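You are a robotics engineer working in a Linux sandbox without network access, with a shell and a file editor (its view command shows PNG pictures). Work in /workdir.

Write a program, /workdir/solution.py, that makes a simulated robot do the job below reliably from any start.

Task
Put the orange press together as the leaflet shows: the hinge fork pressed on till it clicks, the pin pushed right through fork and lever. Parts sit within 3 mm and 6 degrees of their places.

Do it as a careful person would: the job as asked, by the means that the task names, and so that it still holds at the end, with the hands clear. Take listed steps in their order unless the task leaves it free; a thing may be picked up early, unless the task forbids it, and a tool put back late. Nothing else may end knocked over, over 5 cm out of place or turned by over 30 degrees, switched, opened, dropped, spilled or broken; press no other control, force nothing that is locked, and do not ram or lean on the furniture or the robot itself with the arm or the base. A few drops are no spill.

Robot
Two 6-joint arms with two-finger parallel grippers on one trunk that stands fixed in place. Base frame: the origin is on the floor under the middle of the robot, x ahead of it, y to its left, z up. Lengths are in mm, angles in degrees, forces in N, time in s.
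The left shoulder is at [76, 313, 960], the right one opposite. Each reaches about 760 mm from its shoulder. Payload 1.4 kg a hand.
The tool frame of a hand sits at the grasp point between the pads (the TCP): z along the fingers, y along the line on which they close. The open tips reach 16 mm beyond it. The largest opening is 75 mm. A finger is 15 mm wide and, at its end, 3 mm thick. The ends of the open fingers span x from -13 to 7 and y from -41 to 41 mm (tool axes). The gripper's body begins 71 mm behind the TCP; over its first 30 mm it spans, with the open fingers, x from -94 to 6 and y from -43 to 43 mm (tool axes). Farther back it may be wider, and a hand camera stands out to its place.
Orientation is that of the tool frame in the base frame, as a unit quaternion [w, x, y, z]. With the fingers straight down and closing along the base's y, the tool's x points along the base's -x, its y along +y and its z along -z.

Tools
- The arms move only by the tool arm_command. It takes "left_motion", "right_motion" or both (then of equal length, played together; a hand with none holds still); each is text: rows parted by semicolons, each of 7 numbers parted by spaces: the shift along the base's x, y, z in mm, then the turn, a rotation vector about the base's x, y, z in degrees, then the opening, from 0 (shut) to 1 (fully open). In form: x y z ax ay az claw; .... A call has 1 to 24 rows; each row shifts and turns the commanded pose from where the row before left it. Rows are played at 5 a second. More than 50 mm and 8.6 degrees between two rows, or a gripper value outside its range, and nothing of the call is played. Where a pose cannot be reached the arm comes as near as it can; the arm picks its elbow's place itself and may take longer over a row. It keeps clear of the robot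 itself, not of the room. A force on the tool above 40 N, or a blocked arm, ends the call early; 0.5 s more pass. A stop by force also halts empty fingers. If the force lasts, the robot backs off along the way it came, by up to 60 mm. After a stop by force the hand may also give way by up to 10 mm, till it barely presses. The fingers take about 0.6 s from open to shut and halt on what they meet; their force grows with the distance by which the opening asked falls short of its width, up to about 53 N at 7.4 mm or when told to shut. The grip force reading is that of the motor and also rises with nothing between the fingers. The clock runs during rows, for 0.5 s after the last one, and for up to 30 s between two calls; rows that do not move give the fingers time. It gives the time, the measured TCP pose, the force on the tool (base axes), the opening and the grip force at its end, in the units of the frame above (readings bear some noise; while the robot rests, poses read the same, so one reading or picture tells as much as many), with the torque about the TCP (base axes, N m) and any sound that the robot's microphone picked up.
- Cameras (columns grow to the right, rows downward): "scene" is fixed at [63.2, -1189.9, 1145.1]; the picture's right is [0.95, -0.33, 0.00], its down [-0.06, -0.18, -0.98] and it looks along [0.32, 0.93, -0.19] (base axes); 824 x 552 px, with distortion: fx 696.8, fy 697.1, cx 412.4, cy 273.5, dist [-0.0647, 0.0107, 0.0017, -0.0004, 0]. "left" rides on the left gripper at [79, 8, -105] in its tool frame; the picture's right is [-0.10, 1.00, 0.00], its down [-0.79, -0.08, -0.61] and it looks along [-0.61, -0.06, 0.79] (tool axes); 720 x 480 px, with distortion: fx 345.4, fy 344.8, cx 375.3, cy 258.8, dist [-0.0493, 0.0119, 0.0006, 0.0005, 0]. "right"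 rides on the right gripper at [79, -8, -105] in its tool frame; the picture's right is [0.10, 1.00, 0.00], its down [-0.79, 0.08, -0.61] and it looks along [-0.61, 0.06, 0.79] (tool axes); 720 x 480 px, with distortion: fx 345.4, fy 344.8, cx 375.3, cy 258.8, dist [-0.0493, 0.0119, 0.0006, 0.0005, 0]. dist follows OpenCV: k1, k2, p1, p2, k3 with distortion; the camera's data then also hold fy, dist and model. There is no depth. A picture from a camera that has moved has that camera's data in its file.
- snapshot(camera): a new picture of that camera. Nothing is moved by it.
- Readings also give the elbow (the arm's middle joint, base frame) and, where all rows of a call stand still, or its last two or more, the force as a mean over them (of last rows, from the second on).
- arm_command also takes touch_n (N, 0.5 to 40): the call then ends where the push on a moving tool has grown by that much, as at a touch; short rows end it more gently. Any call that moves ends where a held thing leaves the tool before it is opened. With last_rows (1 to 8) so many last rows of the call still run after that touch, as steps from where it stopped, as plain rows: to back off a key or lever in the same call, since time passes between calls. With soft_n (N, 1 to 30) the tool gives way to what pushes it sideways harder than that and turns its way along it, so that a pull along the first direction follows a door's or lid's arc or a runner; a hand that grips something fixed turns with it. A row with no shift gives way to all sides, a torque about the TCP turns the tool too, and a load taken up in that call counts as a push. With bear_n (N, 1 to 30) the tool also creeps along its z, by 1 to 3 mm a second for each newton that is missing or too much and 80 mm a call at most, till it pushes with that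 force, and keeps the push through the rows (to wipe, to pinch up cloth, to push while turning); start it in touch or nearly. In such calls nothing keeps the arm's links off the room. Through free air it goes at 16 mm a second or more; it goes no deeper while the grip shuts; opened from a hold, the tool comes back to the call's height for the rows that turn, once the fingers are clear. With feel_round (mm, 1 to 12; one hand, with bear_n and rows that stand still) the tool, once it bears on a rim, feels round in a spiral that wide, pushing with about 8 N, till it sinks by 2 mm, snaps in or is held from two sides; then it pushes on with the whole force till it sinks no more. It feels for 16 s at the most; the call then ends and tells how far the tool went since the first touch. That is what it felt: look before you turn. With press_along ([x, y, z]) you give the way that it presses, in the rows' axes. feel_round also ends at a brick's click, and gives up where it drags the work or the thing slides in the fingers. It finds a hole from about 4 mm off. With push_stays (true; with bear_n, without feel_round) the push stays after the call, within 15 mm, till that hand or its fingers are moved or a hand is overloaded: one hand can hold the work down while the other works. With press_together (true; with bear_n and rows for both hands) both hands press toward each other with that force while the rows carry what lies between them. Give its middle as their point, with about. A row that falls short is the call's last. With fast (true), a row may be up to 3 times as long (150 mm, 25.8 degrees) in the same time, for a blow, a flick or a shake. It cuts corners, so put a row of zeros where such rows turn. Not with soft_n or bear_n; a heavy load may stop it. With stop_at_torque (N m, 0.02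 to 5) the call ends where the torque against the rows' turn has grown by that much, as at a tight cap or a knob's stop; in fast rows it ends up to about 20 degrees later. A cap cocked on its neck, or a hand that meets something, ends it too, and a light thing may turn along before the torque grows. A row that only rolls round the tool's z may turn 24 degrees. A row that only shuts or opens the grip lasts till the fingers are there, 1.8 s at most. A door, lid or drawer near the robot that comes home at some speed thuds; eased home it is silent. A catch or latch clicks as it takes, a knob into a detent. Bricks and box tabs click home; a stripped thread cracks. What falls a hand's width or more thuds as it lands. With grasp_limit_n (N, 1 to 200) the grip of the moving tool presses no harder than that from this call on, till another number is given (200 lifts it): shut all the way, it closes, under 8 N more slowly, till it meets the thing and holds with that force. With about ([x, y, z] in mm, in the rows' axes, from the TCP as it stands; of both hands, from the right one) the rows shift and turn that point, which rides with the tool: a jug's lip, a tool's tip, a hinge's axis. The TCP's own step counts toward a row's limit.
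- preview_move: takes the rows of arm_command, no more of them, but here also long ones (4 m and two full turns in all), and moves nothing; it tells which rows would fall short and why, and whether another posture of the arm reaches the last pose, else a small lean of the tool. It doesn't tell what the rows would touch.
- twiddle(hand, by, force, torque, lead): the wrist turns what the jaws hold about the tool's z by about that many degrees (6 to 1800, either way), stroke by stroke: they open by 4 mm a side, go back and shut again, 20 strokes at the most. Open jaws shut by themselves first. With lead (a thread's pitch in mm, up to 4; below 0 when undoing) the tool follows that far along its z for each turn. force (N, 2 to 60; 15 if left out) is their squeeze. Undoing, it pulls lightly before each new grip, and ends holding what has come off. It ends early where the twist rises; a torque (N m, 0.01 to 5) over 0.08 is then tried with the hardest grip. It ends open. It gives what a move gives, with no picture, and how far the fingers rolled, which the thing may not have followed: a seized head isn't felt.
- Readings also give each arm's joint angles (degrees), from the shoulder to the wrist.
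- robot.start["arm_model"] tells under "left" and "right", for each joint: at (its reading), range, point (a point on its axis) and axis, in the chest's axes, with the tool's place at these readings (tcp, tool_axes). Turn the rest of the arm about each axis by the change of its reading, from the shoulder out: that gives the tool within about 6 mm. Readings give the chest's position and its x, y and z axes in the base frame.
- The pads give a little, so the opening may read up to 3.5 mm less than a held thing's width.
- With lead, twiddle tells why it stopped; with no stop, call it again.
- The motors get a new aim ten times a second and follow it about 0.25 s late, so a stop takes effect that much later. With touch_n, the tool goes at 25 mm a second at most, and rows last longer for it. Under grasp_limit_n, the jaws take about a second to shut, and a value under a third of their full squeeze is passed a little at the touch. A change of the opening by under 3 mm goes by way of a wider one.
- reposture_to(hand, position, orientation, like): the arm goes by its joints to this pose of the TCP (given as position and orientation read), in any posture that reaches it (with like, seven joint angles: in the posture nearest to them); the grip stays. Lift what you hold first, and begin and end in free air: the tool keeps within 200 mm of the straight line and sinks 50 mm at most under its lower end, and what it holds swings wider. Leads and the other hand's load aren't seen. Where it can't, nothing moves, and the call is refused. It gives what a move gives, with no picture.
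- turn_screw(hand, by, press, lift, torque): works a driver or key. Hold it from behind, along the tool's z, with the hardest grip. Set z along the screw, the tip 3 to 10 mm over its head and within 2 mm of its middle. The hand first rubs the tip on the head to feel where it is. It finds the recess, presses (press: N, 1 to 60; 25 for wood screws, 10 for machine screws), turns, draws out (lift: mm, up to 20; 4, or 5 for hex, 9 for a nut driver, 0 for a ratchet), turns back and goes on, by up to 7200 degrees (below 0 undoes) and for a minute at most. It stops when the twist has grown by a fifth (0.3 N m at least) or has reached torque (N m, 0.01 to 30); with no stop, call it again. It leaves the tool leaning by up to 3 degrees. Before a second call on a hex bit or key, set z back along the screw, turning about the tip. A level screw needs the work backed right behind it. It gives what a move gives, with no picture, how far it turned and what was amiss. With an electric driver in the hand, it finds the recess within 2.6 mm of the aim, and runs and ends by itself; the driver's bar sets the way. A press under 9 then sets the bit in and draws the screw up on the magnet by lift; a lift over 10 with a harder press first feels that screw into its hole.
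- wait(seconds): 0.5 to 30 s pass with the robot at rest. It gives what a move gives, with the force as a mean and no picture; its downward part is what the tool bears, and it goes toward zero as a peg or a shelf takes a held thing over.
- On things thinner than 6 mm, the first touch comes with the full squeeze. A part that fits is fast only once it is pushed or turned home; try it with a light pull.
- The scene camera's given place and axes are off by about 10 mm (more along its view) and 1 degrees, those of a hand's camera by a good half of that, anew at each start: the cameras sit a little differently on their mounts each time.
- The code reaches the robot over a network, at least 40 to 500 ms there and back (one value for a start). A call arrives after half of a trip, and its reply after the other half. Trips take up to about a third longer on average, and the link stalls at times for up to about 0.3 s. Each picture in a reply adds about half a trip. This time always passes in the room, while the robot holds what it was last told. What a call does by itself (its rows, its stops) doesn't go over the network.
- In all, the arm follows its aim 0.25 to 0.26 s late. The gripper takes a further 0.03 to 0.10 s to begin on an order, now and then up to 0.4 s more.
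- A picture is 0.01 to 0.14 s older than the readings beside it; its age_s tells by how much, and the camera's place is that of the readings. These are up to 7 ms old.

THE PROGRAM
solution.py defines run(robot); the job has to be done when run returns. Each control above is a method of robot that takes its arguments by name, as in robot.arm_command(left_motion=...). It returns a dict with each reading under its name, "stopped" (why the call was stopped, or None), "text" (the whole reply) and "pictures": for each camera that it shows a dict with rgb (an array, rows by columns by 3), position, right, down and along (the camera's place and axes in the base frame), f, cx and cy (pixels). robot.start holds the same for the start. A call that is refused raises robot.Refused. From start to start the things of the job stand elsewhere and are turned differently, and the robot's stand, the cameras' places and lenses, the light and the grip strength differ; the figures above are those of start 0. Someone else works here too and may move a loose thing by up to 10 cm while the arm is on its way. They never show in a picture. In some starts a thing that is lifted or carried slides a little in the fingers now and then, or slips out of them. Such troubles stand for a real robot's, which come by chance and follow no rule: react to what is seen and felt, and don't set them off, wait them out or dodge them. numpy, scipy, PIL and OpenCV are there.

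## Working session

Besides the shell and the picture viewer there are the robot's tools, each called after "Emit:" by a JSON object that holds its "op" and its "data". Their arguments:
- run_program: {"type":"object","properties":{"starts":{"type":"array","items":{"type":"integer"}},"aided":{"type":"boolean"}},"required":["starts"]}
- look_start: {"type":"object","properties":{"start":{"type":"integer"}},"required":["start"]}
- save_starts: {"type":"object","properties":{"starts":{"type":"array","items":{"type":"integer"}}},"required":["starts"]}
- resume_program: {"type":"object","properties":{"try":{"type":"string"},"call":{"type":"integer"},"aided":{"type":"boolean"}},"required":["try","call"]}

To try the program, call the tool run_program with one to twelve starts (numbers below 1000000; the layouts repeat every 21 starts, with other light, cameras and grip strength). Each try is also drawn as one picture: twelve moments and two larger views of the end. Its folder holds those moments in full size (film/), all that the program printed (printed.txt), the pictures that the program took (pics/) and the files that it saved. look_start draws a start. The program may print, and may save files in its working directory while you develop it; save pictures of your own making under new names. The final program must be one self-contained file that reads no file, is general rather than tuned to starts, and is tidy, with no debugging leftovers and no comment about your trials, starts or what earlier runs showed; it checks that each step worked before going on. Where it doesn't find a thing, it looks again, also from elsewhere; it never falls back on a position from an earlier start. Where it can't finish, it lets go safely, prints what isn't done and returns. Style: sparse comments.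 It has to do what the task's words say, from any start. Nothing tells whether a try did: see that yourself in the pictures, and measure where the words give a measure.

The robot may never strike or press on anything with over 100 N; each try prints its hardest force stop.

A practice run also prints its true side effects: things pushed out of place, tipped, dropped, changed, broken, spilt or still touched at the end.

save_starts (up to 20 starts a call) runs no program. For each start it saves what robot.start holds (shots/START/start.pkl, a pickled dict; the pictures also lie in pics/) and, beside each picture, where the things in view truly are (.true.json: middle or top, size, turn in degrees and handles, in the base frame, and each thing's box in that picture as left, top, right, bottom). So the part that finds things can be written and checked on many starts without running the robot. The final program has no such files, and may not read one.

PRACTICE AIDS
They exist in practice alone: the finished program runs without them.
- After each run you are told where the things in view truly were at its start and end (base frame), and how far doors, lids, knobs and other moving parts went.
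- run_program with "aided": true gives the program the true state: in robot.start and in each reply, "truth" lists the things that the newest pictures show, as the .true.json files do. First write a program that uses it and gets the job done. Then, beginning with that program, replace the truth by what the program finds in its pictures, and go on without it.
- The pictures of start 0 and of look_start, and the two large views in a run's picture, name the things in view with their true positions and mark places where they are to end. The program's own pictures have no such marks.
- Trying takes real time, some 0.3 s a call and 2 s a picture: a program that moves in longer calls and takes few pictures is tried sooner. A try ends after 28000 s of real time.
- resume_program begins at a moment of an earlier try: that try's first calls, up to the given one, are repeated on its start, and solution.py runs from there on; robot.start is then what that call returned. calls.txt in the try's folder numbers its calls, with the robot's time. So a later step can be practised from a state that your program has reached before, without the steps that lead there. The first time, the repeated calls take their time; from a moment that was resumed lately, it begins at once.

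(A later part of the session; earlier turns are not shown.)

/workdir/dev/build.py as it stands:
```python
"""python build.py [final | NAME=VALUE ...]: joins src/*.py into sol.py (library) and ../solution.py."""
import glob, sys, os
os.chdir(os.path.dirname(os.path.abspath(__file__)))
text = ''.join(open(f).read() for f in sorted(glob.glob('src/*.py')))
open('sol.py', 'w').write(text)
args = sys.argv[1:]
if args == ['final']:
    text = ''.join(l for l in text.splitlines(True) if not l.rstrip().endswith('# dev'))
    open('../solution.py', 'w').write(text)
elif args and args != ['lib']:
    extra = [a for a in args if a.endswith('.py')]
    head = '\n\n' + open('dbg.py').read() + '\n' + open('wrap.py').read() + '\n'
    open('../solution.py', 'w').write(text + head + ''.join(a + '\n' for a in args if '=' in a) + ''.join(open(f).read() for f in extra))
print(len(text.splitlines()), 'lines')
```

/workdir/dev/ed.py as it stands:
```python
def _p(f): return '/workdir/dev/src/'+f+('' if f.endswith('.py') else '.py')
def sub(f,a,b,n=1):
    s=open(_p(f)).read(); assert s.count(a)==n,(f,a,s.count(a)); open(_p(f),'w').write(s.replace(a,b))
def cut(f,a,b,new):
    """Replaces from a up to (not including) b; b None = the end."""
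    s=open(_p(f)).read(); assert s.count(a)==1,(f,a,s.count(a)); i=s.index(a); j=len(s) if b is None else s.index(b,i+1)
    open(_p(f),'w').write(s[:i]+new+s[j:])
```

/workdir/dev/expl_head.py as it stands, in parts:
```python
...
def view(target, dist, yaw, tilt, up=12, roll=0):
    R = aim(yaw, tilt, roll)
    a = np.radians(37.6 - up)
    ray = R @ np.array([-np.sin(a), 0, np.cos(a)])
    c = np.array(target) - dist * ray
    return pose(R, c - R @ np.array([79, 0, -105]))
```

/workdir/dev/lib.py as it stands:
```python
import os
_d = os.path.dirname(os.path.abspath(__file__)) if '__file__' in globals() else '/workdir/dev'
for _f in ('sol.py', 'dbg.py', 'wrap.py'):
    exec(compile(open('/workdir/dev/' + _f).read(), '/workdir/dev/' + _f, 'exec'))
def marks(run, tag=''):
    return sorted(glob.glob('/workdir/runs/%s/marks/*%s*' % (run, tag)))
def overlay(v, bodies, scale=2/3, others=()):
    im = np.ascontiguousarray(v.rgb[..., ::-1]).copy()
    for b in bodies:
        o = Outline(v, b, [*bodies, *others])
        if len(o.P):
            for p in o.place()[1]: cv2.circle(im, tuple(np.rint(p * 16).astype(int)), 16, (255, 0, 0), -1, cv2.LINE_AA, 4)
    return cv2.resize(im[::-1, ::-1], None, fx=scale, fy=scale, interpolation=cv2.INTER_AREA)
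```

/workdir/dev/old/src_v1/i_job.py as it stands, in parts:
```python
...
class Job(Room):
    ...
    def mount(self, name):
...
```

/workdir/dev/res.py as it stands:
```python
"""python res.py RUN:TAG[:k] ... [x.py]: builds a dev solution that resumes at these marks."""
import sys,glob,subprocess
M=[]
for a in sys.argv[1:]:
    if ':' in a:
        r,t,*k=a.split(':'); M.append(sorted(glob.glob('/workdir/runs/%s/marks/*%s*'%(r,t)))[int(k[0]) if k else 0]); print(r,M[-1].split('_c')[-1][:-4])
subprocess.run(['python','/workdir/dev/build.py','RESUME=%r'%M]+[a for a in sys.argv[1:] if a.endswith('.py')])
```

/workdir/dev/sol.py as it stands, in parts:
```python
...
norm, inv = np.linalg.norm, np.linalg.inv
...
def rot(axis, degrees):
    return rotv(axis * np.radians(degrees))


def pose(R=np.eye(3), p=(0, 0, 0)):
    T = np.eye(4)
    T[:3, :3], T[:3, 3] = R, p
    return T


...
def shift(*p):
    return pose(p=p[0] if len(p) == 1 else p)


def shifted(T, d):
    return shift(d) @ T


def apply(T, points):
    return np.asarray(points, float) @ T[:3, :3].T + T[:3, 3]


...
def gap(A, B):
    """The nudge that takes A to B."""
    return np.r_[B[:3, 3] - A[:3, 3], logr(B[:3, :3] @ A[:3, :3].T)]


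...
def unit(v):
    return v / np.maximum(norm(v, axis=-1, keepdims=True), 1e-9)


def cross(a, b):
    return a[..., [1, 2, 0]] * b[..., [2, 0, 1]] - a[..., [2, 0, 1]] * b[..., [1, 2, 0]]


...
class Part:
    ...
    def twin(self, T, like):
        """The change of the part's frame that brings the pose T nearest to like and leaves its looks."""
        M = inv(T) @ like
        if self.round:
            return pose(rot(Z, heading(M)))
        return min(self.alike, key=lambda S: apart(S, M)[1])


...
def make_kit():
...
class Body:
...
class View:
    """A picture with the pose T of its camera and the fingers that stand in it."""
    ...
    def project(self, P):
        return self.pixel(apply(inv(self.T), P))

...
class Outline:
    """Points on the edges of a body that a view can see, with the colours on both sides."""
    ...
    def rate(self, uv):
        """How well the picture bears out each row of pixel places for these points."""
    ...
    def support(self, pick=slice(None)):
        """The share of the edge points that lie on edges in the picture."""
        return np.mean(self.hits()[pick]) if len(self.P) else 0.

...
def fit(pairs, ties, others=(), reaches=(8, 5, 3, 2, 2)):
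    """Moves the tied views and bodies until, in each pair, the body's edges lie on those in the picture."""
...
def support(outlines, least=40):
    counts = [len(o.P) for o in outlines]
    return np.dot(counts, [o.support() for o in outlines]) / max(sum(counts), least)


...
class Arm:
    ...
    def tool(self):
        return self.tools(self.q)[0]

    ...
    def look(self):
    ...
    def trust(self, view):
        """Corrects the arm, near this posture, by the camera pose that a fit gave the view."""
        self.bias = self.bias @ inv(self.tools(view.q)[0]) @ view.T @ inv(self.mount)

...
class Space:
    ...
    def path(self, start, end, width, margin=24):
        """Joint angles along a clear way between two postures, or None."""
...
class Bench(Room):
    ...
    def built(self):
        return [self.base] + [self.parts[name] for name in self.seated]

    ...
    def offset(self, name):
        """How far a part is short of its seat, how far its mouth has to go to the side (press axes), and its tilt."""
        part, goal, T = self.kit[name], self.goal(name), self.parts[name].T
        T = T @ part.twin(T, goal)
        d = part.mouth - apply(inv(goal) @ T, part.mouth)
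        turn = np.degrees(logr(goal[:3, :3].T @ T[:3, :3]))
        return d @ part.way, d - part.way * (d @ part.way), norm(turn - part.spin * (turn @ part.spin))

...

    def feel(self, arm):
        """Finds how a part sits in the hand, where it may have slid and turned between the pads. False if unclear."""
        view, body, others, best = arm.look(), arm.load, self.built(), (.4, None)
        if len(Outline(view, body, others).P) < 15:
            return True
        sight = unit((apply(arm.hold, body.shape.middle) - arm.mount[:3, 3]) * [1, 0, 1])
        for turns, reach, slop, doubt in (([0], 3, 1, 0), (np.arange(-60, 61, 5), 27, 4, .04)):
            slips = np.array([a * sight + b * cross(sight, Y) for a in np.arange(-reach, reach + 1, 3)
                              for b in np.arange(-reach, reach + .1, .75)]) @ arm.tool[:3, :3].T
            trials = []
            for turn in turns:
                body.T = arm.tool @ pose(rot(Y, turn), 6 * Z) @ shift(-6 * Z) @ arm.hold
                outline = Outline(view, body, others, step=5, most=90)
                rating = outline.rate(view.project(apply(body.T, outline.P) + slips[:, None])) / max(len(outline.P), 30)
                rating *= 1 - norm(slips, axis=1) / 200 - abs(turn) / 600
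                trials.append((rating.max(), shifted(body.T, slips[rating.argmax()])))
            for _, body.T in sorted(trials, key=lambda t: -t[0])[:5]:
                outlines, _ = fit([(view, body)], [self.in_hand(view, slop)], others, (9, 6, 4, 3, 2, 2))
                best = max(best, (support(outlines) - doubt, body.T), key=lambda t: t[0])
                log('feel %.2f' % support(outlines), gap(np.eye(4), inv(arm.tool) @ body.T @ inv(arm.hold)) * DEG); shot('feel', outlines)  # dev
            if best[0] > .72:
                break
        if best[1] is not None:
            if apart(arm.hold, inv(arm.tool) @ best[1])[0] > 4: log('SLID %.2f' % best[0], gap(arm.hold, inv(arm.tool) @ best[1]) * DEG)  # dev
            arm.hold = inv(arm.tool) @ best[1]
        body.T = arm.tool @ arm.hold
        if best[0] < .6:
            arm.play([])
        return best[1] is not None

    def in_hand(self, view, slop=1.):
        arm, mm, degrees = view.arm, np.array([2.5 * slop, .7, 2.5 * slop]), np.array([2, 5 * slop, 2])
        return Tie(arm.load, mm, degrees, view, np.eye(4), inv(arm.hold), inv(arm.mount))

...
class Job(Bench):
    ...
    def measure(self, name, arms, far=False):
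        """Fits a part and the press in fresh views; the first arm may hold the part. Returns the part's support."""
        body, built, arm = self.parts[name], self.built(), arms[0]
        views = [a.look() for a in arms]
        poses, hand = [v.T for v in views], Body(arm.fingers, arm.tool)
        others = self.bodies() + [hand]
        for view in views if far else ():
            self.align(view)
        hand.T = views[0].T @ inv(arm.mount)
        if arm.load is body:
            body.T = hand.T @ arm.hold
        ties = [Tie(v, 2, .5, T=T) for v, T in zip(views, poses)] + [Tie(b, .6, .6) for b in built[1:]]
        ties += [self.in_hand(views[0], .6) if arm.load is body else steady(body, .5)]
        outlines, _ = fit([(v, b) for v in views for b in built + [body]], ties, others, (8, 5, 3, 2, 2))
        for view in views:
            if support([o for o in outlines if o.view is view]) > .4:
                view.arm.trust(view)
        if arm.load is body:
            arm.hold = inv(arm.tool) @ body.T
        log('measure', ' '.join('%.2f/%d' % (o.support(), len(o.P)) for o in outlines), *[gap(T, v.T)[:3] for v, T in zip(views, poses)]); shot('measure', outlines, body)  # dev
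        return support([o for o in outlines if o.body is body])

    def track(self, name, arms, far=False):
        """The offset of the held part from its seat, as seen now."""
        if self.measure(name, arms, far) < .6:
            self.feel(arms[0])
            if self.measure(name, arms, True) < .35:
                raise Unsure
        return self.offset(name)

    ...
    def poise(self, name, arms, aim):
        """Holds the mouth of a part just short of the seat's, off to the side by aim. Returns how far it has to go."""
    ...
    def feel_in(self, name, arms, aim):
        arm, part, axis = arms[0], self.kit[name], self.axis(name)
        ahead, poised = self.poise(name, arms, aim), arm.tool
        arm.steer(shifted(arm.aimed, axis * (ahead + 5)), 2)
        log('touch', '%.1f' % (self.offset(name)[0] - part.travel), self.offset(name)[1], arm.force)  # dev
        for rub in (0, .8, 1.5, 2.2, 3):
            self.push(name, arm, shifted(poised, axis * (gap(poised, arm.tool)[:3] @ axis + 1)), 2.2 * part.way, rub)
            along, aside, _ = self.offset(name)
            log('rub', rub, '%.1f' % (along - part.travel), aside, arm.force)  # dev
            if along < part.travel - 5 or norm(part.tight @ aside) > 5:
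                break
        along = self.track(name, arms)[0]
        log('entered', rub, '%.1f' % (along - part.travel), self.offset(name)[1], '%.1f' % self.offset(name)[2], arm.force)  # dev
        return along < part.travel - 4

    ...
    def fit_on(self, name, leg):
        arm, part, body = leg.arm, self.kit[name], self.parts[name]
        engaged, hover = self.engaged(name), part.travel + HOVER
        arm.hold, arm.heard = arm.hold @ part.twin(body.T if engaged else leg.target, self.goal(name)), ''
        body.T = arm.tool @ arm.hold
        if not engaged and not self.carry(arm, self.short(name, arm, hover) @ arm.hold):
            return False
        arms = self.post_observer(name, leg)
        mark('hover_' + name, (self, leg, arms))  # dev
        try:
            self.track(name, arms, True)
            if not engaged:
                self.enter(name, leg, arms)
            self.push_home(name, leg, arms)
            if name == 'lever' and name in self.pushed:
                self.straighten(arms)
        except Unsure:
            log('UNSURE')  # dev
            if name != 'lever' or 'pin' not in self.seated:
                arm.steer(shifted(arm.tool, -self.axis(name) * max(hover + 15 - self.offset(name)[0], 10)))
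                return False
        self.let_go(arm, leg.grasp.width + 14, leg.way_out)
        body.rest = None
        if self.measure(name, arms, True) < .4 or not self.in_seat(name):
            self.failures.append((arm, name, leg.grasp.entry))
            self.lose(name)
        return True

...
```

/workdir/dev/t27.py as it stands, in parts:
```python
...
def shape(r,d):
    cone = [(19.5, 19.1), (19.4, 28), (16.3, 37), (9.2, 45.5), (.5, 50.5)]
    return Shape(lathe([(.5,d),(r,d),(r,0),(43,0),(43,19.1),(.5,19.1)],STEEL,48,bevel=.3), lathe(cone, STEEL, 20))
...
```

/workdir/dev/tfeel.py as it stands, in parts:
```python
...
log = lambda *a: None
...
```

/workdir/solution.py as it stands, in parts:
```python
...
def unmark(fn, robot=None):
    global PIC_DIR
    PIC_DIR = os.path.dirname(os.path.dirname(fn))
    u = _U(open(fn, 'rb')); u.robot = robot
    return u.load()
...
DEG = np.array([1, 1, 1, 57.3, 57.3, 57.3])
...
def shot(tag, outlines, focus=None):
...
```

```bash
cd /workdir/dev; python - <<'EOF'
import glob,re,collections,numpy as np
M=collections.defaultdict(list); P=collections.defaultdict(list)
for d in sorted(glob.glob('/workdir/runs/0[23]*')):
    if not 22<=int(d.split('/')[-1][:3])<=35: continue
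    try: L=open(d+'/log.txt').read().split('\n')
    except OSError: continue
    name=None; last=None
    for l in L:
        w=l.split()
        if len(w)<4: continue
        if w[2]=='leg': name=w[3]
        if name is None: continue
        if w[2] in('entered','poised'):
            a=np.array(l.split('[')[2].split(']')[0].split(),float); t=abs(a[1]) if name=='lever' else np.linalg.norm(a)
            if w[2]=='poised': last=t
            elif last is not None:
                P[name].append((round(last,1),float(w[4])<-4))
                if float(w[4])<-4:
                    M[name].append(t)
                    if t>4: print(d.split('/')[-1],name,l)
for n,v in M.items(): print(n,len(v),np.percentile(v,[50,90,95,98,100]).round(1), sorted(P[n])[-6:])
EOF
```

```text
022_start12 funnel [181 362s] entered 0 -16.0 [4.2 8.1 0. ] 1.8 [-3.6  1.3 -1. ]
022_start17 funnel [176 294s] entered 0 -16.5 [3.7 7.3 0. ] 2.2 [-0.6  0.3 -0.8]
022_start18 funnel [184 315s] entered 0 -17.1 [5.3 5.7 0. ] 1.6 [ 0.8 -1.  -0.6]
022_start33 funnel [212 385s] entered 0 -14.8 [3.6 7.5 0. ] 2.1 [-1.1  0.4 -1.8]
022_start37 funnel [180 303s] entered 0 -15.4 [6.4 7.7 0. ] 2.4 [ 0.5 -0.2 -0.4]
022_start88 funnel [207 350s] entered 0 -15.6 [4. 8. 0.] 2.0 [-3.3  3.  -1. ]
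022_start98 sleeve [131 259s] entered 2.2 -10.1 [-4.9 -1.1  0. ] 2.3 [2.9 1.6 0. ]
023_start119 funnel [161 324s] entered 0 -14.9 [-9.3  3.3  0. ] 2.0 [ 0.4 -0.8 -0.5]
023_start42 funnel [184 309s] entered 0 -15.8 [5. 8. 0.] 1.9 [-1.7  1.6 -1.3]
023_start43 funnel [152 278s] entered 0 -15.7 [5.8 7.6 0. ] 2.0 [-0.3  0.4  0.2]
023_start44 funnel [220 388s] entered 0 -16.5 [6.4 5.7 0. ] 1.8 [-0.5  1.6  0.1]
023_start45 funnel [179 335s] entered 0 -14.2 [6.5 4.8 0. ] 1.8 [-0.4  0.5 -0.9]
023_start47 funnel [210 341s] entered 0 -12.0 [6.1 7.8 0. ] 2.4 [-0.2  0.4 -1. ]
023_start48 funnel [180 358s] entered 0 -18.3 [4.3 6.1 0. ] 2.2 [-2.6  1.6 -1.6]
023_start49 funnel [181 316s] entered 0 -14.7 [6.6 6.3 0. ] 2.2 [ 5.8 -3.7  0.3]
023_start50 funnel [171 336s] entered 0 -14.5 [4.7 6.6 0. ] 1.9 [ 0.4  0.6 -0.8]
023_start51 funnel [186 355s] entered 0 -19.4 [3.6 2.2 0. ] 2.2 [ 0.9 -1.6 -1.3]
024_start140 funnel [149 289s] entered 0 -16.0 [-8.4  2.4  0. ] 0.9 [-0.3  0.5 -0.4]
024_start161 funnel [156 307s] entered 0 -15.8 [-9.3  2.5  0. ] 2.0 [-0.1  0.3 -0.3]
024_start182 funnel [140 253s] entered 0 -16.4 [-7.8  3.2  0. ] 1.5 [-0.1 -0.2 -0.3]
024_start52 funnel [188 335s] entered 0 -12.3 [5.5 7.6 0. ] 1.7 [ 0.7 -1.  -1.5]
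024_start54 funnel [215 398s] entered 0 -13.1 [ 4.5 10.6  0. ] 2.3 [ 1.2 -0.8  0.1]
024_start55 funnel [216 424s] entered 0 -16.0 [3.6 7.6 0. ] 2.1 [-0.2  0.6 -1.5]
024_start57 funnel [174 302s] entered 0 -16.2 [4.1 8.2 0. ] 2.7 [0.  0.5 0.2]
026_start0 funnel [180 305s] entered 0 -17.9 [4.  6.1 0. ] 1.9 [ 0.4  0.6 -0.9]
026_start2 funnel [213 403s] entered 0 -16.0 [5.3 6.6 0. ] 1.3 [ 0.6 -0.4 -0.8]
026_start4 funnel [329 762s] entered 0 -15.7 [-5.7  7.   0. ] 1.7 [2.3 0.8 0.5]
027_start10 funnel [209 396s] entered 0 -16.1 [4.9 7.3 0. ] 2.0 [ 0.5  0.9 -0.3]
027_start11 funnel [464 1125s] entered 0 -19.3 [2.7 5.1 0. ] 1.1 [ 1.7 -0.6  0.3]
027_start11 pin [858 2069s] entered 0 -12.5 [-1.6  0.  -8.9] 0.9 [-2.  -1.6 -0.8]
027_start38 funnel [284 628s] entered 0 -13.6 [4.4 8.9 0. ] 1.6 [-0.5 -1.  -1. ]
027_start39 funnel [251 560s] entered 0 -17.3 [3.4 6.9 0. ] 1.6 [ 4.3 -2.8 -1. ]
027_start58 funnel [203 473s] entered 0 -16.2 [5.5 6.7 0. ] 2.1 [-0.2 -1.  -1. ]
027_start6 funnel [209 454s] entered 0 -19.6 [2.4 5.3 0. ] 1.6 [-5.   2.9 -1. ]
027_start9 funnel [267 550s] entered 0 -17.1 [5.2 6.2 0. ] 2.2 [ 0.4  0.6 -1.7]
028_start203 funnel [154 317s] entered 0 -14.9 [-9.1  4.1  0. ] 1.9 [-0.4 -0.2 -1.1]
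028_start59 funnel [166 294s] entered 0 -13.9 [5.4 9.9 0. ] 2.2 [-0.3  0.8 -2. ]
028_start60 funnel [180 305s] entered 0 -16.1 [5.3 7.4 0. ] 2.0 [-0.2 -0.5 -0.9]
028_start61 funnel [187 289s] entered 0 -19.0 [4.1 4.4 0. ] 1.9 [-0.5  0.7 -1.1]
028_start62 funnel [220 363s] entered 0 -18.0 [3.7 6.4 0. ] 2.4 [ 0.  -1.4 -0.3]
028_start63 funnel [187 316s] entered 0 -18.8 [3.3 5.5 0. ] 1.6 [-4.9  1.8 -0.4]
028_start64 funnel [164 269s] entered 0 -14.6 [7.8 7.2 0. ] 2.1 [-0.3  0.6 -0.3]
028_start65 funnel [164 314s] entered 0 -17.0 [5.9 5.5 0. ] 2.1 [-0.7  0.4 -1.4]
028_start66 funnel [170 318s] entered 0 -16.1 [5.3 6.6 0. ] 1.7 [ 0.5 -1.2 -0.9]
028_start68 funnel [237 389s] entered 0 -17.8 [4.7 5.6 0. ] 1.8 [ 1.6 -0.9  0. ]
030_start74 funnel [170 307s] entered 0 -16.2 [4.3 7.7 0. ] 2.1 [-2.3  1.1 -0.7]
030_start75 funnel [199 359s] entered 0 -10.5 [3.7 6.4 0. ] 1.3 [-4.1  2.7 -2.6]
030_start80 funnel [171 382s] entered 0 -12.8 [ 5.4 11.   0. ] 1.9 [ 0.4  0.  -1.6]
030_start80 fork [413 847s] entered 2.2 -4.9 [2.4 6.1 0. ] 7.0 [3.  5.5 1.7]
030_start81 funnel [169 329s] entered 0 -15.4 [4.8 8.3 0. ] 2.4 [ 0.4 -0.3 -0.8]
030_start82 funnel [187 369s] entered 0 -19.0 [1.1 5.1 0. ] 1.1 [ 5.4 -6.2 -0.2]
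030_start83 funnel [215 429s] entered 0 -18.9 [1.6 4.  0. ] 1.7 [ 1.3 -1.   1.1]
030_start84 funnel [175 322s] entered 0 -18.1 [4.2 6.  0. ] 1.8 [-0.5  0.6 -1. ]
030_start85 funnel [195 312s] entered 0 -16.0 [6.3 6.5 0. ] 1.9 [ 0.6 -0.7 -1.3]
030_start86 funnel [228 354s] entered 0 -18.2 [4.8 5.9 0. ] 2.4 [ 0.9 -0.5 -0.5]
030_start87 funnel [182 310s] entered 0 -13.3 [6.  5.7 0. ] 1.6 [-0.2 -0.2 -1.2]
030_start89 funnel [193 364s] entered 0 -18.5 [3.9 5.8 0. ] 2.1 [-5.5  5.1 -1.1]
030_start90 funnel [178 356s] entered 0 -19.9 [2.8 4.3 0. ] 1.5 [-0.4  0.1 -0.1]
034_start75 pin [566 934s] entered 0 -5.5 [ 2.6  0.  18.2] 14.0 [-3.  -0.7 -0.5]
034_start75 pin [1054 1635s] entered 1.5 -4.8 [-1.8  0.   9.5] 3.8 [ 1.  -1.6 -1.6]
sleeve 59 [0.8 0.9 1.  1.4 5. ] [(np.float64(1.9), True), (np.float64(1.9), True), (np.float64(2.0), True), (np.float64(2.0), True), (np.float64(2.1), True), (np.float64(2.7), True)]
ring 60 [0.4 1.2 1.4 1.7 2.5] [(np.float64(1.8), True), (np.float64(1.9), True), (np.float64(2.1), True), (np.float64(2.1), True), (np.float64(2.5), True), (np.float64(4.2), True)]
funnel 58 [ 8.4  9.9 10.7 11.5 12.3] [(np.float64(2.7), True), (np.float64(3.0), True), (np.float64(3.3), True), (np.float64(3.5), True), (np.float64(4.4), True), (np.float64(4.4), True)]
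strainer 56 [2.  2.3 2.4 2.4 2.4] [(np.float64(1.6), True), (np.float64(1.7), True), (np.float64(1.8), True), (np.float64(2.1), True), (np.float64(2.2), True), (np.float64(2.4), True)]
fork 57 [0.6 1.1 1.2 1.2 6.6] [(np.float64(2.2), True), (np.float64(2.2), True), (np.float64(2.2), True), (np.float64(2.6), True), (np.float64(4.2), True), (np.float64(10.3), False)]
lever 56 [0.8 1.1 1.4 2.2 3. ] [(np.float64(3.4), False), (np.float64(3.6), True), (np.float64(3.8), False), (np.float64(4.0), False), (np.float64(4.1), False), (np.float64(4.8), False)]
pin 61 [ 0.8  1.6  3.4  9.5 18.4] [(np.float64(2.4), False), (np.float64(2.6), True), (np.float64(2.8), False), (np.float64(3.8), False), (np.float64(5.1), True), (np.float64(17.3), True)]
```

```bash
cd /workdir/dev; cat > p19.py <<'EOF'
from ed import *
cut('i_parts', '    def feel(self, arm):', '        if best[1] is not None:\n            if apart', '''    def feel(self, arm, *observers):
        """Finds how a part sits in the hand, where it may have slid and turned between the pads. False if unclear."""
        views, body, best = [a.look() for a in (arm, *observers)], arm.load, (.4, None)
        others, pairs = self.built() + [Body(arm.fingers, arm.tool) for _ in observers], [(v, body) for v in views]
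        if sum(len(Outline(*pair, others).P) for pair in pairs) < 15:
            return True
        sight = unit((apply(arm.hold, body.shape.middle) - arm.mount[:3, 3]) * [1, 0, 1])
        # One view is easily misled, so a big slide has to fit it much better than none.
        for turns, reach, slop, doubt in (([0], 3, 1, 0), (np.arange(-60, 61, 5), 27, 4, .04 if observers else .18)):
            slips = np.array([a * sight + b * cross(sight, Y) for a in np.arange(-reach, reach + 1, 3 / len(views))
                              for b in np.arange(-reach, reach + .1, .75)]) @ arm.tool[:3, :3].T
            trials = []
            for turn in turns:
                body.T = arm.tool @ pose(rot(Y, turn), 6 * Z) @ shift(-6 * Z) @ arm.hold
                outlines = [Outline(*pair, others, step=5, most=90 // len(views)) for pair in pairs]
                rating = sum(o.rate(o.view.project(apply(body.T, o.P) + slips[:, None])) for o in outlines)
                rating *= (1 - norm(slips, axis=1) / 200 - abs(turn) / 600) / max(sum(len(o.P) for o in outlines), 30)
                trials.append((rating.max(), shifted(body.T, slips[rating.argmax()])))
            for _, body.T in sorted(trials, key=lambda t: -t[0])[:5]:
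                outlines, _ = fit(pairs, [self.in_hand(views[0], slop)], others, (9, 6, 4, 3, 2, 2))
                best = max(best, (support(outlines) - doubt, body.T), key=lambda t: t[0])
                log('feel %.2f' % support(outlines), gap(np.eye(4), inv(arm.tool) @ body.T @ inv(arm.hold)) * DEG); shot('feel', outlines)  # dev
            if best[0] > .72:
                break
''')
sub('j_job', '''Returns the part's support."""''', '''Returns the part's outlines."""''')
sub('j_job', '''        return support([o for o in outlines if o.body is body])
''', '''        return [o for o in outlines if o.body is body]
''')
sub('j_job', '''        if self.measure(name, arms, far) < .6:
            self.feel(arms[0])
            if self.measure(name, arms, True) < .35:
''', '''        outlines = self.measure(name, arms, far)
        if support(outlines) < .6 or any(len(o.P) > 25 and o.support() < .5 for o in outlines):
            self.feel(*arms)
            if support(self.measure(name, arms, True)) < .35:
''')
sub('j_job', '''if self.measure(name, arms, True) < .4 or''', '''if support(self.measure(name, arms, True)) < .4 or''')
sub('j_job', '''        ahead, poised = self.poise(name, arms, aim), arm.tool
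''', '''        ahead, poised = self.poise(name, arms, aim), arm.tool
        if norm(part.tight @ self.offset(name)[1]) > 7:
            return False
''')
EOF
python p19.py; python build.py lib; grep -n "measure(" src/*; cat > tfeel2.py <<'EOF'
"""Perturbs the hold at hover marks and checks how often feel() finds it again, with one view and with two."""
exec(open('/workdir/dev/lib.py').read())
from multiprocessing import Pool
log = lambda *a: None
def one(f):
    rng = np.random.default_rng(1); out = []
    d = os.path.dirname(os.path.dirname(f)); c0 = int(f.split('_c')[-1][:-4]); name = f.split('_')[-2]
    job, leg, arms = unmark(f)
    if len(arms) < 2: return out
    arm, part, body = arms[0], job.kit[name], job.parts[name]
    shots = [s for s in pickle.load(open(d + '/fits.pkl', 'rb')) if s[0] > c0 and s[1] == 'measure']
    if not shots or shots[0][0] > c0 + 3: return out
    O = shots[0][2]; mine = [o for o in O if o['name'] == name]
    if len(mine) != 2: return out
    files = sorted((x for x in glob.glob(d + '/pics/*.png') if not os.path.basename(x).startswith('000')), key=lambda x: int(os.path.basename(x).split('_')[0]))
    for o, b in zip(O, job.built()): b.T = o['T']
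    for a, o in zip(arms, mine):
        v = View({**o['picture'], 'rgb': cv2.imread(files[o['source']])[..., ::-1].copy()}, o['cam'], a.white, Body(a.fingers, inv(a.mount)))
        v.arm, v.q = a, a.q; a.trust(v); a.look = (lambda v: lambda: v)(v); a.play = lambda *x: None
    true = inv(arm.tool) @ mine[0]['T']
    good = min(o['support'] for o in mine) > .55
    for k in range(5):
        a = rng.uniform(0, 2 * np.pi); r = rng.uniform(3, 14) * (k > 0); turn = rng.normal() * 10 * (k > 2)
        slip = r * np.array([np.cos(a), 0, np.sin(a)]) if k > 1 else 1.8 * r * arm.tool[2, :3] * [1, 0, 1]
        wrong = pose(rot(Y, turn), slip) @ true
        for tag, who in (('one', arms[:1]), ('two', arms)):
            arm.hold = wrong.copy(); body.T = arm.tool @ arm.hold; t = time.process_time()
            ok = job.feel(*who); H = arm.hold @ part.twin(arm.hold, true)
            err = norm(apply(H, part.mouth) - apply(true, part.mouth))
            s = [o.support() for o in fit([(x.look(), body) for x in arms], [job.in_hand(arm.look(), .1)], job.built() + [Body(arm.fingers, arm.tool)], (2,))[0]]
            if not good or (tag == 'two' and err > 3.5) or (k == 0 and err > 3.5): print(d[-12:], name, 'good' if good else 'BAD', tag, k, ok, '%.1f' % err, np.round(s, 2) * 100, gap(true, H) * DEG)
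            if good: out.append(((name, min(k, 2), tag), (ok and err < 3.5, ok and err >= 3.5, time.process_time() - t)))
    return out
if __name__ == '__main__':
    res = {}
    with Pool(os.cpu_count()) as p:
        for out in p.imap_unordered(one, [f for run in sys.argv[1:] for f in marks(run, 'hover')]):
            for k, v in out: res.setdefault(k, []).append(v)
    for name in make_kit():
        print(name, ' | '.join('%s%d %d/%d/%d %.1fs' % (tag, k, r[:, 0].sum(), r[:, 1].sum(), len(r), r[:, 2].mean()) for k in range(3) for tag in ('one', 'two') if (name, k, tag) in res for r in [np.array(res[name, k, tag], float)]))
EOF
nproc; time OMP_NUM_THREADS=1 OPENBLAS_NUM_THREADS=1 timeout 560 python tfeel2.py '030_start8[0-4]' 030_start75 2>&1 | tail -70
```

```text
2280 lines
src/j_job.py:39:    def measure(self, name, arms, far=False):
src/j_job.py:63:        outlines = self.measure(name, arms, far)
src/j_job.py:66:            if support(self.measure(name, arms, True)) < .35:
src/j_job.py:205:        if support(self.measure(name, arms, True)) < .4 or not self.in_seat(name):
2
/030_start81 pin BAD one 0 True 0.5 [81. 49.] [-0.3 -0.   0.4 -0.  -0.   0. ]
/030_start81 pin BAD two 0 True 2.1 [76. 83.] [ 1.4 -0.1 -1.9 -0.3  0.8 -0.2]
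/030_start81 pin BAD one 1 True 0.3 [80. 51.] [-0.2  0.   0.3  0.1 -0.  -0.1]
/030_start81 pin BAD two 1 True 2.2 [76. 83.] [ 1.4 -0.1 -1.9 -0.4  0.9 -0. ]
/030_start81 pin BAD one 2 True 4.3 [66. 41.] [ 2.7 -0.2 -3.8 -0.3  1.4 -0. ]
/030_start81 pin BAD two 2 True 2.6 [73. 85.] [ 1.7 -0.1 -2.2 -0.4  1.1 -0.2]
/030_start81 pin BAD one 3 True 0.4 [81. 49.] [-0.2 -0.   0.3  0.1  0.  -0. ]
/030_start81 pin BAD two 3 True 2.2 [77. 84.] [ 1.4 -0.1 -1.9 -0.3  0.9 -0.2]
/030_start81 pin BAD one 4 True 0.8 [80. 44.] [-0.4  0.   0.6 -0.1 -0.1 -0.1]
/030_start81 pin BAD two 4 True 2.2 [76. 84.] [ 1.4 -0.2 -1.9  0.1  1.1 -0.1]
/030_start80 fork BAD one 0 True 1.0 [61. 38.] [-0.6 -0.3  0.8  0.3 -0.3  0. ]
/030_start80 fork BAD two 0 True 16.9 [81. 75.] [-6.   0.7 15.8 -1.9  8.6 -2.1]
/030_start80 fork BAD one 1 True 8.3 [48. 20.] [ 4.9 -0.1 -6.7  1.  -1.5 -0.5]
/030_start80 fork BAD two 1 True 0.1 [59. 40.] [-0.   0.  -0.1 -0.  -0.1  0. ]
/030_start80 fork BAD one 2 True 3.5 [54. 30.] [ 0.  -0.4 -3.5  0.9 -3.7 -0.2]
/030_start80 fork BAD two 2 True 16.9 [80. 75.] [-6.   0.8 15.8 -1.9  8.6 -2.1]
/030_start80 fork BAD one 3 True 1.1 [60. 38.] [-0.6 -0.4  0.8  0.3 -0.2  0.1]
/030_start80 fork BAD two 3 True 16.9 [81. 76.] [-6.   0.7 15.8 -1.9  8.6 -2.1]
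/030_start80 fork BAD one 4 True 10.9 [64. 52.] [-6.3 -0.7  8.9  0.8  1.  -0.5]
/030_start80 fork BAD two 4 True 16.9 [81. 76.] [-6.   0.7 15.8 -1.8  8.6 -2.1]
/030_start80 pin BAD one 0 True 0.6 [87. 41.] [-0.1  0.2  0.3 -0.5  0.1 -0.3]
/030_start80 pin BAD two 0 True 0.8 [84. 42.] [-0.6 -0.1  0.6  0.2 -0.5  0. ]
/030_start80 pin BAD one 1 True 0.6 [86. 42.] [-0.1  0.2  0.3 -0.4  0.1 -0.4]
/030_start80 pin BAD two 1 True 1.0 [83. 41.] [-0.7 -0.1  0.8  0.3 -0.6 -0. ]
/030_start80 pin BAD one 2 True 4.5 [72. 34.] [ 2.5  0.  -4.2 -0.1  1.6 -0.6]
/030_start80 pin BAD two 2 True 1.0 [85. 47.] [ 0.6  0.1 -0.9 -0.5  0.5 -0.2]
/030_start80 pin BAD one 3 True 0.5 [86. 43.] [-0.2  0.1  0.4 -0.2  0.  -0.2]
/030_start80 pin BAD two 3 True 1.0 [87. 48.] [ 0.6  0.  -0.9 -0.3  0.5 -0.3]
/030_start80 pin BAD one 4 True 1.0 [87. 37.] [-0.5  0.   0.8  0.  -0.  -0. ]
/030_start80 pin BAD two 4 True 1.1 [84. 42.] [-0.8 -0.   0.9  0.1 -0.7  0.2]
/030_start84 pin good one 0 True 12.0 [80. 40.] [ 2.5  0.3  3.7 -0.6 12.  -0.5]
sleeve one0 6/0/6 0.1s | two0 6/0/6 0.1s | one1 6/0/6 0.5s | two1 6/0/6 0.9s | one2 18/0/18 0.5s | two2 18/0/18 0.7s
ring one0 6/0/6 0.1s | two0 6/0/6 0.1s | one1 6/0/6 0.7s | two1 6/0/6 1.2s | one2 18/0/18 0.3s | two2 18/0/18 0.6s
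funnel one0 5/0/5 0.1s | two0 5/0/5 0.2s | one1 5/0/5 0.7s | two1 5/0/5 1.1s | one2 15/0/15 0.7s | two2 15/0/15 0.9s
strainer one0 6/0/6 0.1s | two0 6/0/6 0.1s | one1 6/0/6 0.6s | two1 6/0/6 1.0s | one2 18/0/18 0.4s | two2 18/0/18 0.7s
fork one0 5/0/5 0.1s | two0 5/0/5 0.1s | one1 5/0/5 0.5s | two1 5/0/5 0.9s | one2 15/0/15 0.3s | two2 15/0/15 0.5s
lever one0 6/0/6 0.3s | two0 6/0/6 0.5s | one1 4/2/6 0.3s | two1 6/0/6 0.6s | one2 14/4/18 0.4s | two2 18/0/18 0.9s
pin one0 3/1/4 0.4s | two0 4/0/4 0.1s | one1 2/2/4 0.4s | two1 4/0/4 0.7s | one2 7/5/12 0.4s | two2 12/0/12 0.7s
real	1m54.200s
user	3m40.331s
sys	0m0.648s
```

```bash
cd /workdir/dev; cat > p20.py <<'EOF'
from ed import *
sub('i_parts', '''        # One view is easily misled, so a big slide has to fit it much better than none.
''', '')
sub('i_parts', '''27, 4, .04 if observers else .18)):''', '''27, 4, .05)):''')
sub('i_parts', '''            if best[0] > .72:
''', '''            # One view alone is easily misled by the wide search.
            if best[0] > (.72 if observers else .55):
''')
EOF
python p20.py; python build.py lib; time OMP_NUM_THREADS=1 OPENBLAS_NUM_THREADS=1 timeout 570 python tfeel2.py '030_start8[4-9]' 030_start74 030_start90 '028_start6[0-4]' 2>&1 | tail -50
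```

```text
2280 lines
/028_start61 funnel BAD one 0 True 2.0 [66. 28.] [ 1.3 -0.1 -1.5 -0.2  0.   0.2]
/028_start61 funnel BAD two 0 True 4.0 [89. 73.] [-0.6  1.1 -3.   0.2 -3.  -0.2]
/028_start61 funnel BAD one 1 True 3.4 [90. 58.] [-1.   0.8 -2.3  0.2 -3.2 -0.1]
/028_start61 funnel BAD two 1 True 4.0 [89. 74.] [-0.6  1.  -3.   0.2 -3.  -0.2]
/028_start61 funnel BAD one 2 True 4.7 [67. 53.] [ 0.   2.1 -4.3 -0.9 -0.6  1.1]
/028_start61 funnel BAD two 2 True 4.2 [89. 74.] [-0.6  1.1 -3.1  0.2 -3.  -0.2]
/028_start61 funnel BAD one 3 True 3.4 [90. 60.] [-1.   0.8 -2.3  0.2 -3.2 -0.1]
/028_start61 funnel BAD two 3 True 4.1 [89. 74.] [-0.6  1.1 -3.1  0.2 -3.  -0.2]
/028_start61 funnel BAD one 4 True 12.1 [56. 37.] [-10.3  -0.8   8.6   0.3  -3.4  -0.3]
/028_start61 funnel BAD two 4 True 4.1 [89. 74.] [-0.6  1.1 -3.   0.2 -3.  -0.2]
sleeve one0 12/0/12 0.1s | two0 12/0/12 0.1s | one1 3/9/12 0.2s | two1 12/0/12 1.0s | one2 20/16/36 0.2s | two2 36/0/36 0.7s
ring one0 12/0/12 0.1s | two0 12/0/12 0.1s | one1 12/0/12 0.6s | two1 12/0/12 1.3s | one2 35/1/36 0.3s | two2 36/0/36 0.7s
funnel one0 11/0/11 0.1s | two0 11/0/11 0.2s | one1 11/0/11 0.7s | two1 11/0/11 1.1s | one2 33/0/33 0.6s | two2 33/0/33 1.1s
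strainer one0 12/0/12 0.1s | two0 12/0/12 0.1s | one1 12/0/12 0.6s | two1 12/0/12 1.0s | one2 29/7/36 0.3s | two2 36/0/36 0.9s
fork one0 12/0/12 0.1s | two0 12/0/12 0.3s | one1 11/1/12 0.6s | two1 12/0/12 0.9s | one2 34/2/36 0.3s | two2 36/0/36 0.7s
lever one0 12/0/12 0.1s | two0 12/0/12 0.4s | one1 10/2/12 0.3s | two1 12/0/12 0.7s | one2 31/5/36 0.4s | two2 36/0/36 0.9s
pin one0 12/0/12 0.1s | two0 12/0/12 0.2s | one1 9/3/12 0.4s | two1 12/0/12 0.8s | one2 18/18/36 0.3s | two2 36/0/36 0.8s
real	3m54.658s
user	7m25.740s
sys	0m1.195s
```

```bash
cd /workdir/dev; cat > p21.py <<'EOF'
from ed import *
sub('i_parts', '''            # One view alone is easily misled by the wide search.
            if best[0] > (.72 if observers else .55):
''', '''            # From the holding hand alone, the shiny pin is easily taken for tilted.
            if best[0] > (.55 if body is self.parts.get('pin') and not observers else .72):
''')
EOF
python p21.py; ls ../runs/034_start75/marks ../runs/027_start11/marks | grep -i pin; python res.py 030_start75:hover_lever 028_start63:hover_lever 030_start84:hover_lever 030_start89:hover_pin 030_start80:hover_fork 027_start11:hover_pin
```

```text
066_plan_pin_c791.pkl
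067_hover_pin_c808.pkl
068_plan_pin_c868.pkl
069_seek_pin_c875.pkl
070_seek_pin_c877.pkl
071_plan_pin_c900.pkl
072_hover_pin_c915.pkl
073_plan_pin_c943.pkl
004_plan_pin_c518.pkl
005_hover_pin_c534.pkl
009_plan_pin_c663.pkl
010_seek_pin_c665.pkl
011_hover_pin_c681.pkl
015_plan_pin_c780.pkl
016_seek_pin_c782.pkl
017_seek_pin_c784.pkl
018_plan_pin_c811.pkl
019_hover_pin_c834.pkl
020_plan_pin_c1086.pkl
021_seek_pin_c1092.pkl
022_plan_pin_c1119.pkl
023_hover_pin_c1139.pkl
024_plan_pin_c1180.pkl
2280 lines
030_start75 356
028_start63 335
030_start84 289
030_start89 349
030_start80 242
027_start11 808
```

Emit:
{"op": "resume_program", "data": {"try": "runs/030_start75", "call": 356}}

```text
start 75: the program ran to its end; ended at 843 s after 143 calls; force stops 0; side effects: none; picture: runs/036_start75/film.png
truly, at the start (base frame, mm): column sleeve middle [398.0, -265.0, 777.0], turned 67.0 degrees; ring bracket middle [575.0, -198.0, 757.0], turned 177.0 degrees; juice funnel middle [566.0, 333.0, 771.0], turned 163.0 degrees; cone strainer middle [418.0, 324.0, 765.0], turned 35.0 degrees; press lever middle [449.0, 204.0, 774.0], turned -175.0 degrees; hinge pin middle [388.0, -13.0, 749.0], turned -1.0 degrees; hinge fork middle [455.0, -174.0, 768.0], turned -29.0 degrees; clay griddle middle [440.0, -430.0, 755.0], turned -70.0 degrees; brazier base middle [491.0, -635.0, 799.0], turned -90.0 degrees; banana leaf tamale middle [240.0, 816.0, 760.0], turned 2.0 degrees; corn husk tamale middle [310.0, 816.0, 760.0], turned 1.0 degrees; banana leaf tamale middle [378.0, 816.0, 760.0], turned 2.0 degrees; pot frame middle [625.0, -410.0, 750.0], turned -90.0 degrees; corn husk tamale middle [450.0, 816.0, 760.0], turned -1.0 degrees
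truly, at the end (base frame, mm): column sleeve middle [565.0, -11.0, 793.0], turned 1.0 degrees; ring bracket middle [565.0, 46.0, 846.0], turned -90.0 degrees; juice funnel middle [564.0, 70.0, 835.0], turned -140.0 degrees; cone strainer middle [565.0, 70.0, 866.0], turned 45.0 degrees; press lever middle [566.0, 81.0, 895.0], turned -91.0 degrees; hinge pin middle [557.0, -10.0, 907.0], turned -91.0 degrees; hinge fork middle [565.0, -13.0, 894.0], turned -91.0 degrees; clay griddle middle [440.0, -430.0, 755.0], turned -70.0 degrees; brazier base middle [491.0, -635.0, 799.0], turned -90.0 degrees; pot frame middle [625.0, -410.0, 750.0], turned -90.0 degrees; corn husk tamale middle [310.0, 816.0, 760.0], turned 1.0 degrees
resume /workdir/runs/030_start75/marks/022_hover_lever_c356.pkl 1.214334741603128
done
cpu 14 missing []
```

```bash
cd /workdir/dev; r=$(ls ../runs | tail -1); echo $r; grep -E "poised|touch|rub|entered|UNSURE|leg |home|DROP|seat\? (pin|lever)|swing|SLID" ../runs/$r/log.txt | cut -c1-150 | head -80
```

```text
036_start75
[376 652s] poised 2.1 6.4 [1.1 2.9 0. ] 0.7
[392 678s] poised 3.5 3.7 [2. 3. 0.] 0.9
[408 703s] poised 3.6 4.7 [2.  2.7 0. ] 0.8
[424 728s] poised 2.0 3.6 [2.5 2.3 0. ] 0.6
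[425 731s] touch -3.5 [2.7 2.  0. ] [ 0.4 -0.2 -2.2]
[426 732s] rub 0 -14.0 [8.8 3.  0. ] [ 0.7 -0.2 -2.9]
[428 732s] entered 0 -13.4 [8.4 1.  0. ] 1.8 [ 0.7 -0.2 -2.9]
[432 736s] home 0 0.0 0.4 [-0.4  0.9  0. ] 1.2 [ 1.3  0.  -2.4] 
[432 736s] swing 2.2 (0.3753462286034477, array([-0.4,  0.9,  0. ]), 1.1871635544988024)
[437 741s] swing 0.2 (-0.47881498738536266, array([-0.6,  1. ,  0. ]), 1.248535823817525)
[442 747s] seat? lever 0.0 [-0.1  0.4  0. ] 3.1
[442 747s] swing? 0.9
[442 747s] seat? lever 0.0 [-0.1  0.4  0. ] 3.1
[442 747s] swing? 0.9
[446 754s] seat? lever 0.4 [-0.7  0.2  0. ] 1.9
[446 754s] swing? 0.6
[446 754s] seat? pin 197.8 [ 25.2   0.  160.6] 90.1
[446 754s] leg pin right hops 1 cost 2.9 grasp [  0.  -19.3   8.4] [-1.  0.  0.] [ 0.   0.6 -0.8] 0.0 3.0 None
[472 800s] poised 0.2 3.3 [ 0.   0.  -2.5] 0.5
[478 808s] poised 0.5 4.9 [ 0.3  0.  -1.4] 0.1
[479 811s] touch -5.8 [-0.   0.  -0.2] [ 1.6  1.4 -0.1]
[480 813s] rub 0 -12.2 [-0.2  0.  -1.2] [-1.2 -0.4 -1.7]
[482 813s] entered 0 -11.5 [ 0.5  0.  -0.7] 0.5 [-1.2 -0.4 -1.7]
[488 819s] home 0 0.0 -0.1 [0.6 0.  0.3] 0.8 [-1.6  0.9  1.3] 
[493 826s] seat? pin -0.2 [-0.6  0.  -1.2] 2.7
[493 826s] seat? pin -0.2 [-0.6  0.  -1.2] 2.7
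[497 833s] seat? lever 1.4 [-0.   0.6  0. ] 1.9
[497 833s] swing? 0.4
[497 833s] seat? pin 0.3 [-0.7  0.  -1.9] 2.8
```

```bash
cd /workdir/dev; cp -r src old/src_v11; python build.py final; python lint.py ../solution.py; awk 'length>128' ../solution.py; cp ../solution.py old/final_v11.py; python build.py dev
```

```text
2238 lines
unused attrs set()
unused globals []
2280 lines
```

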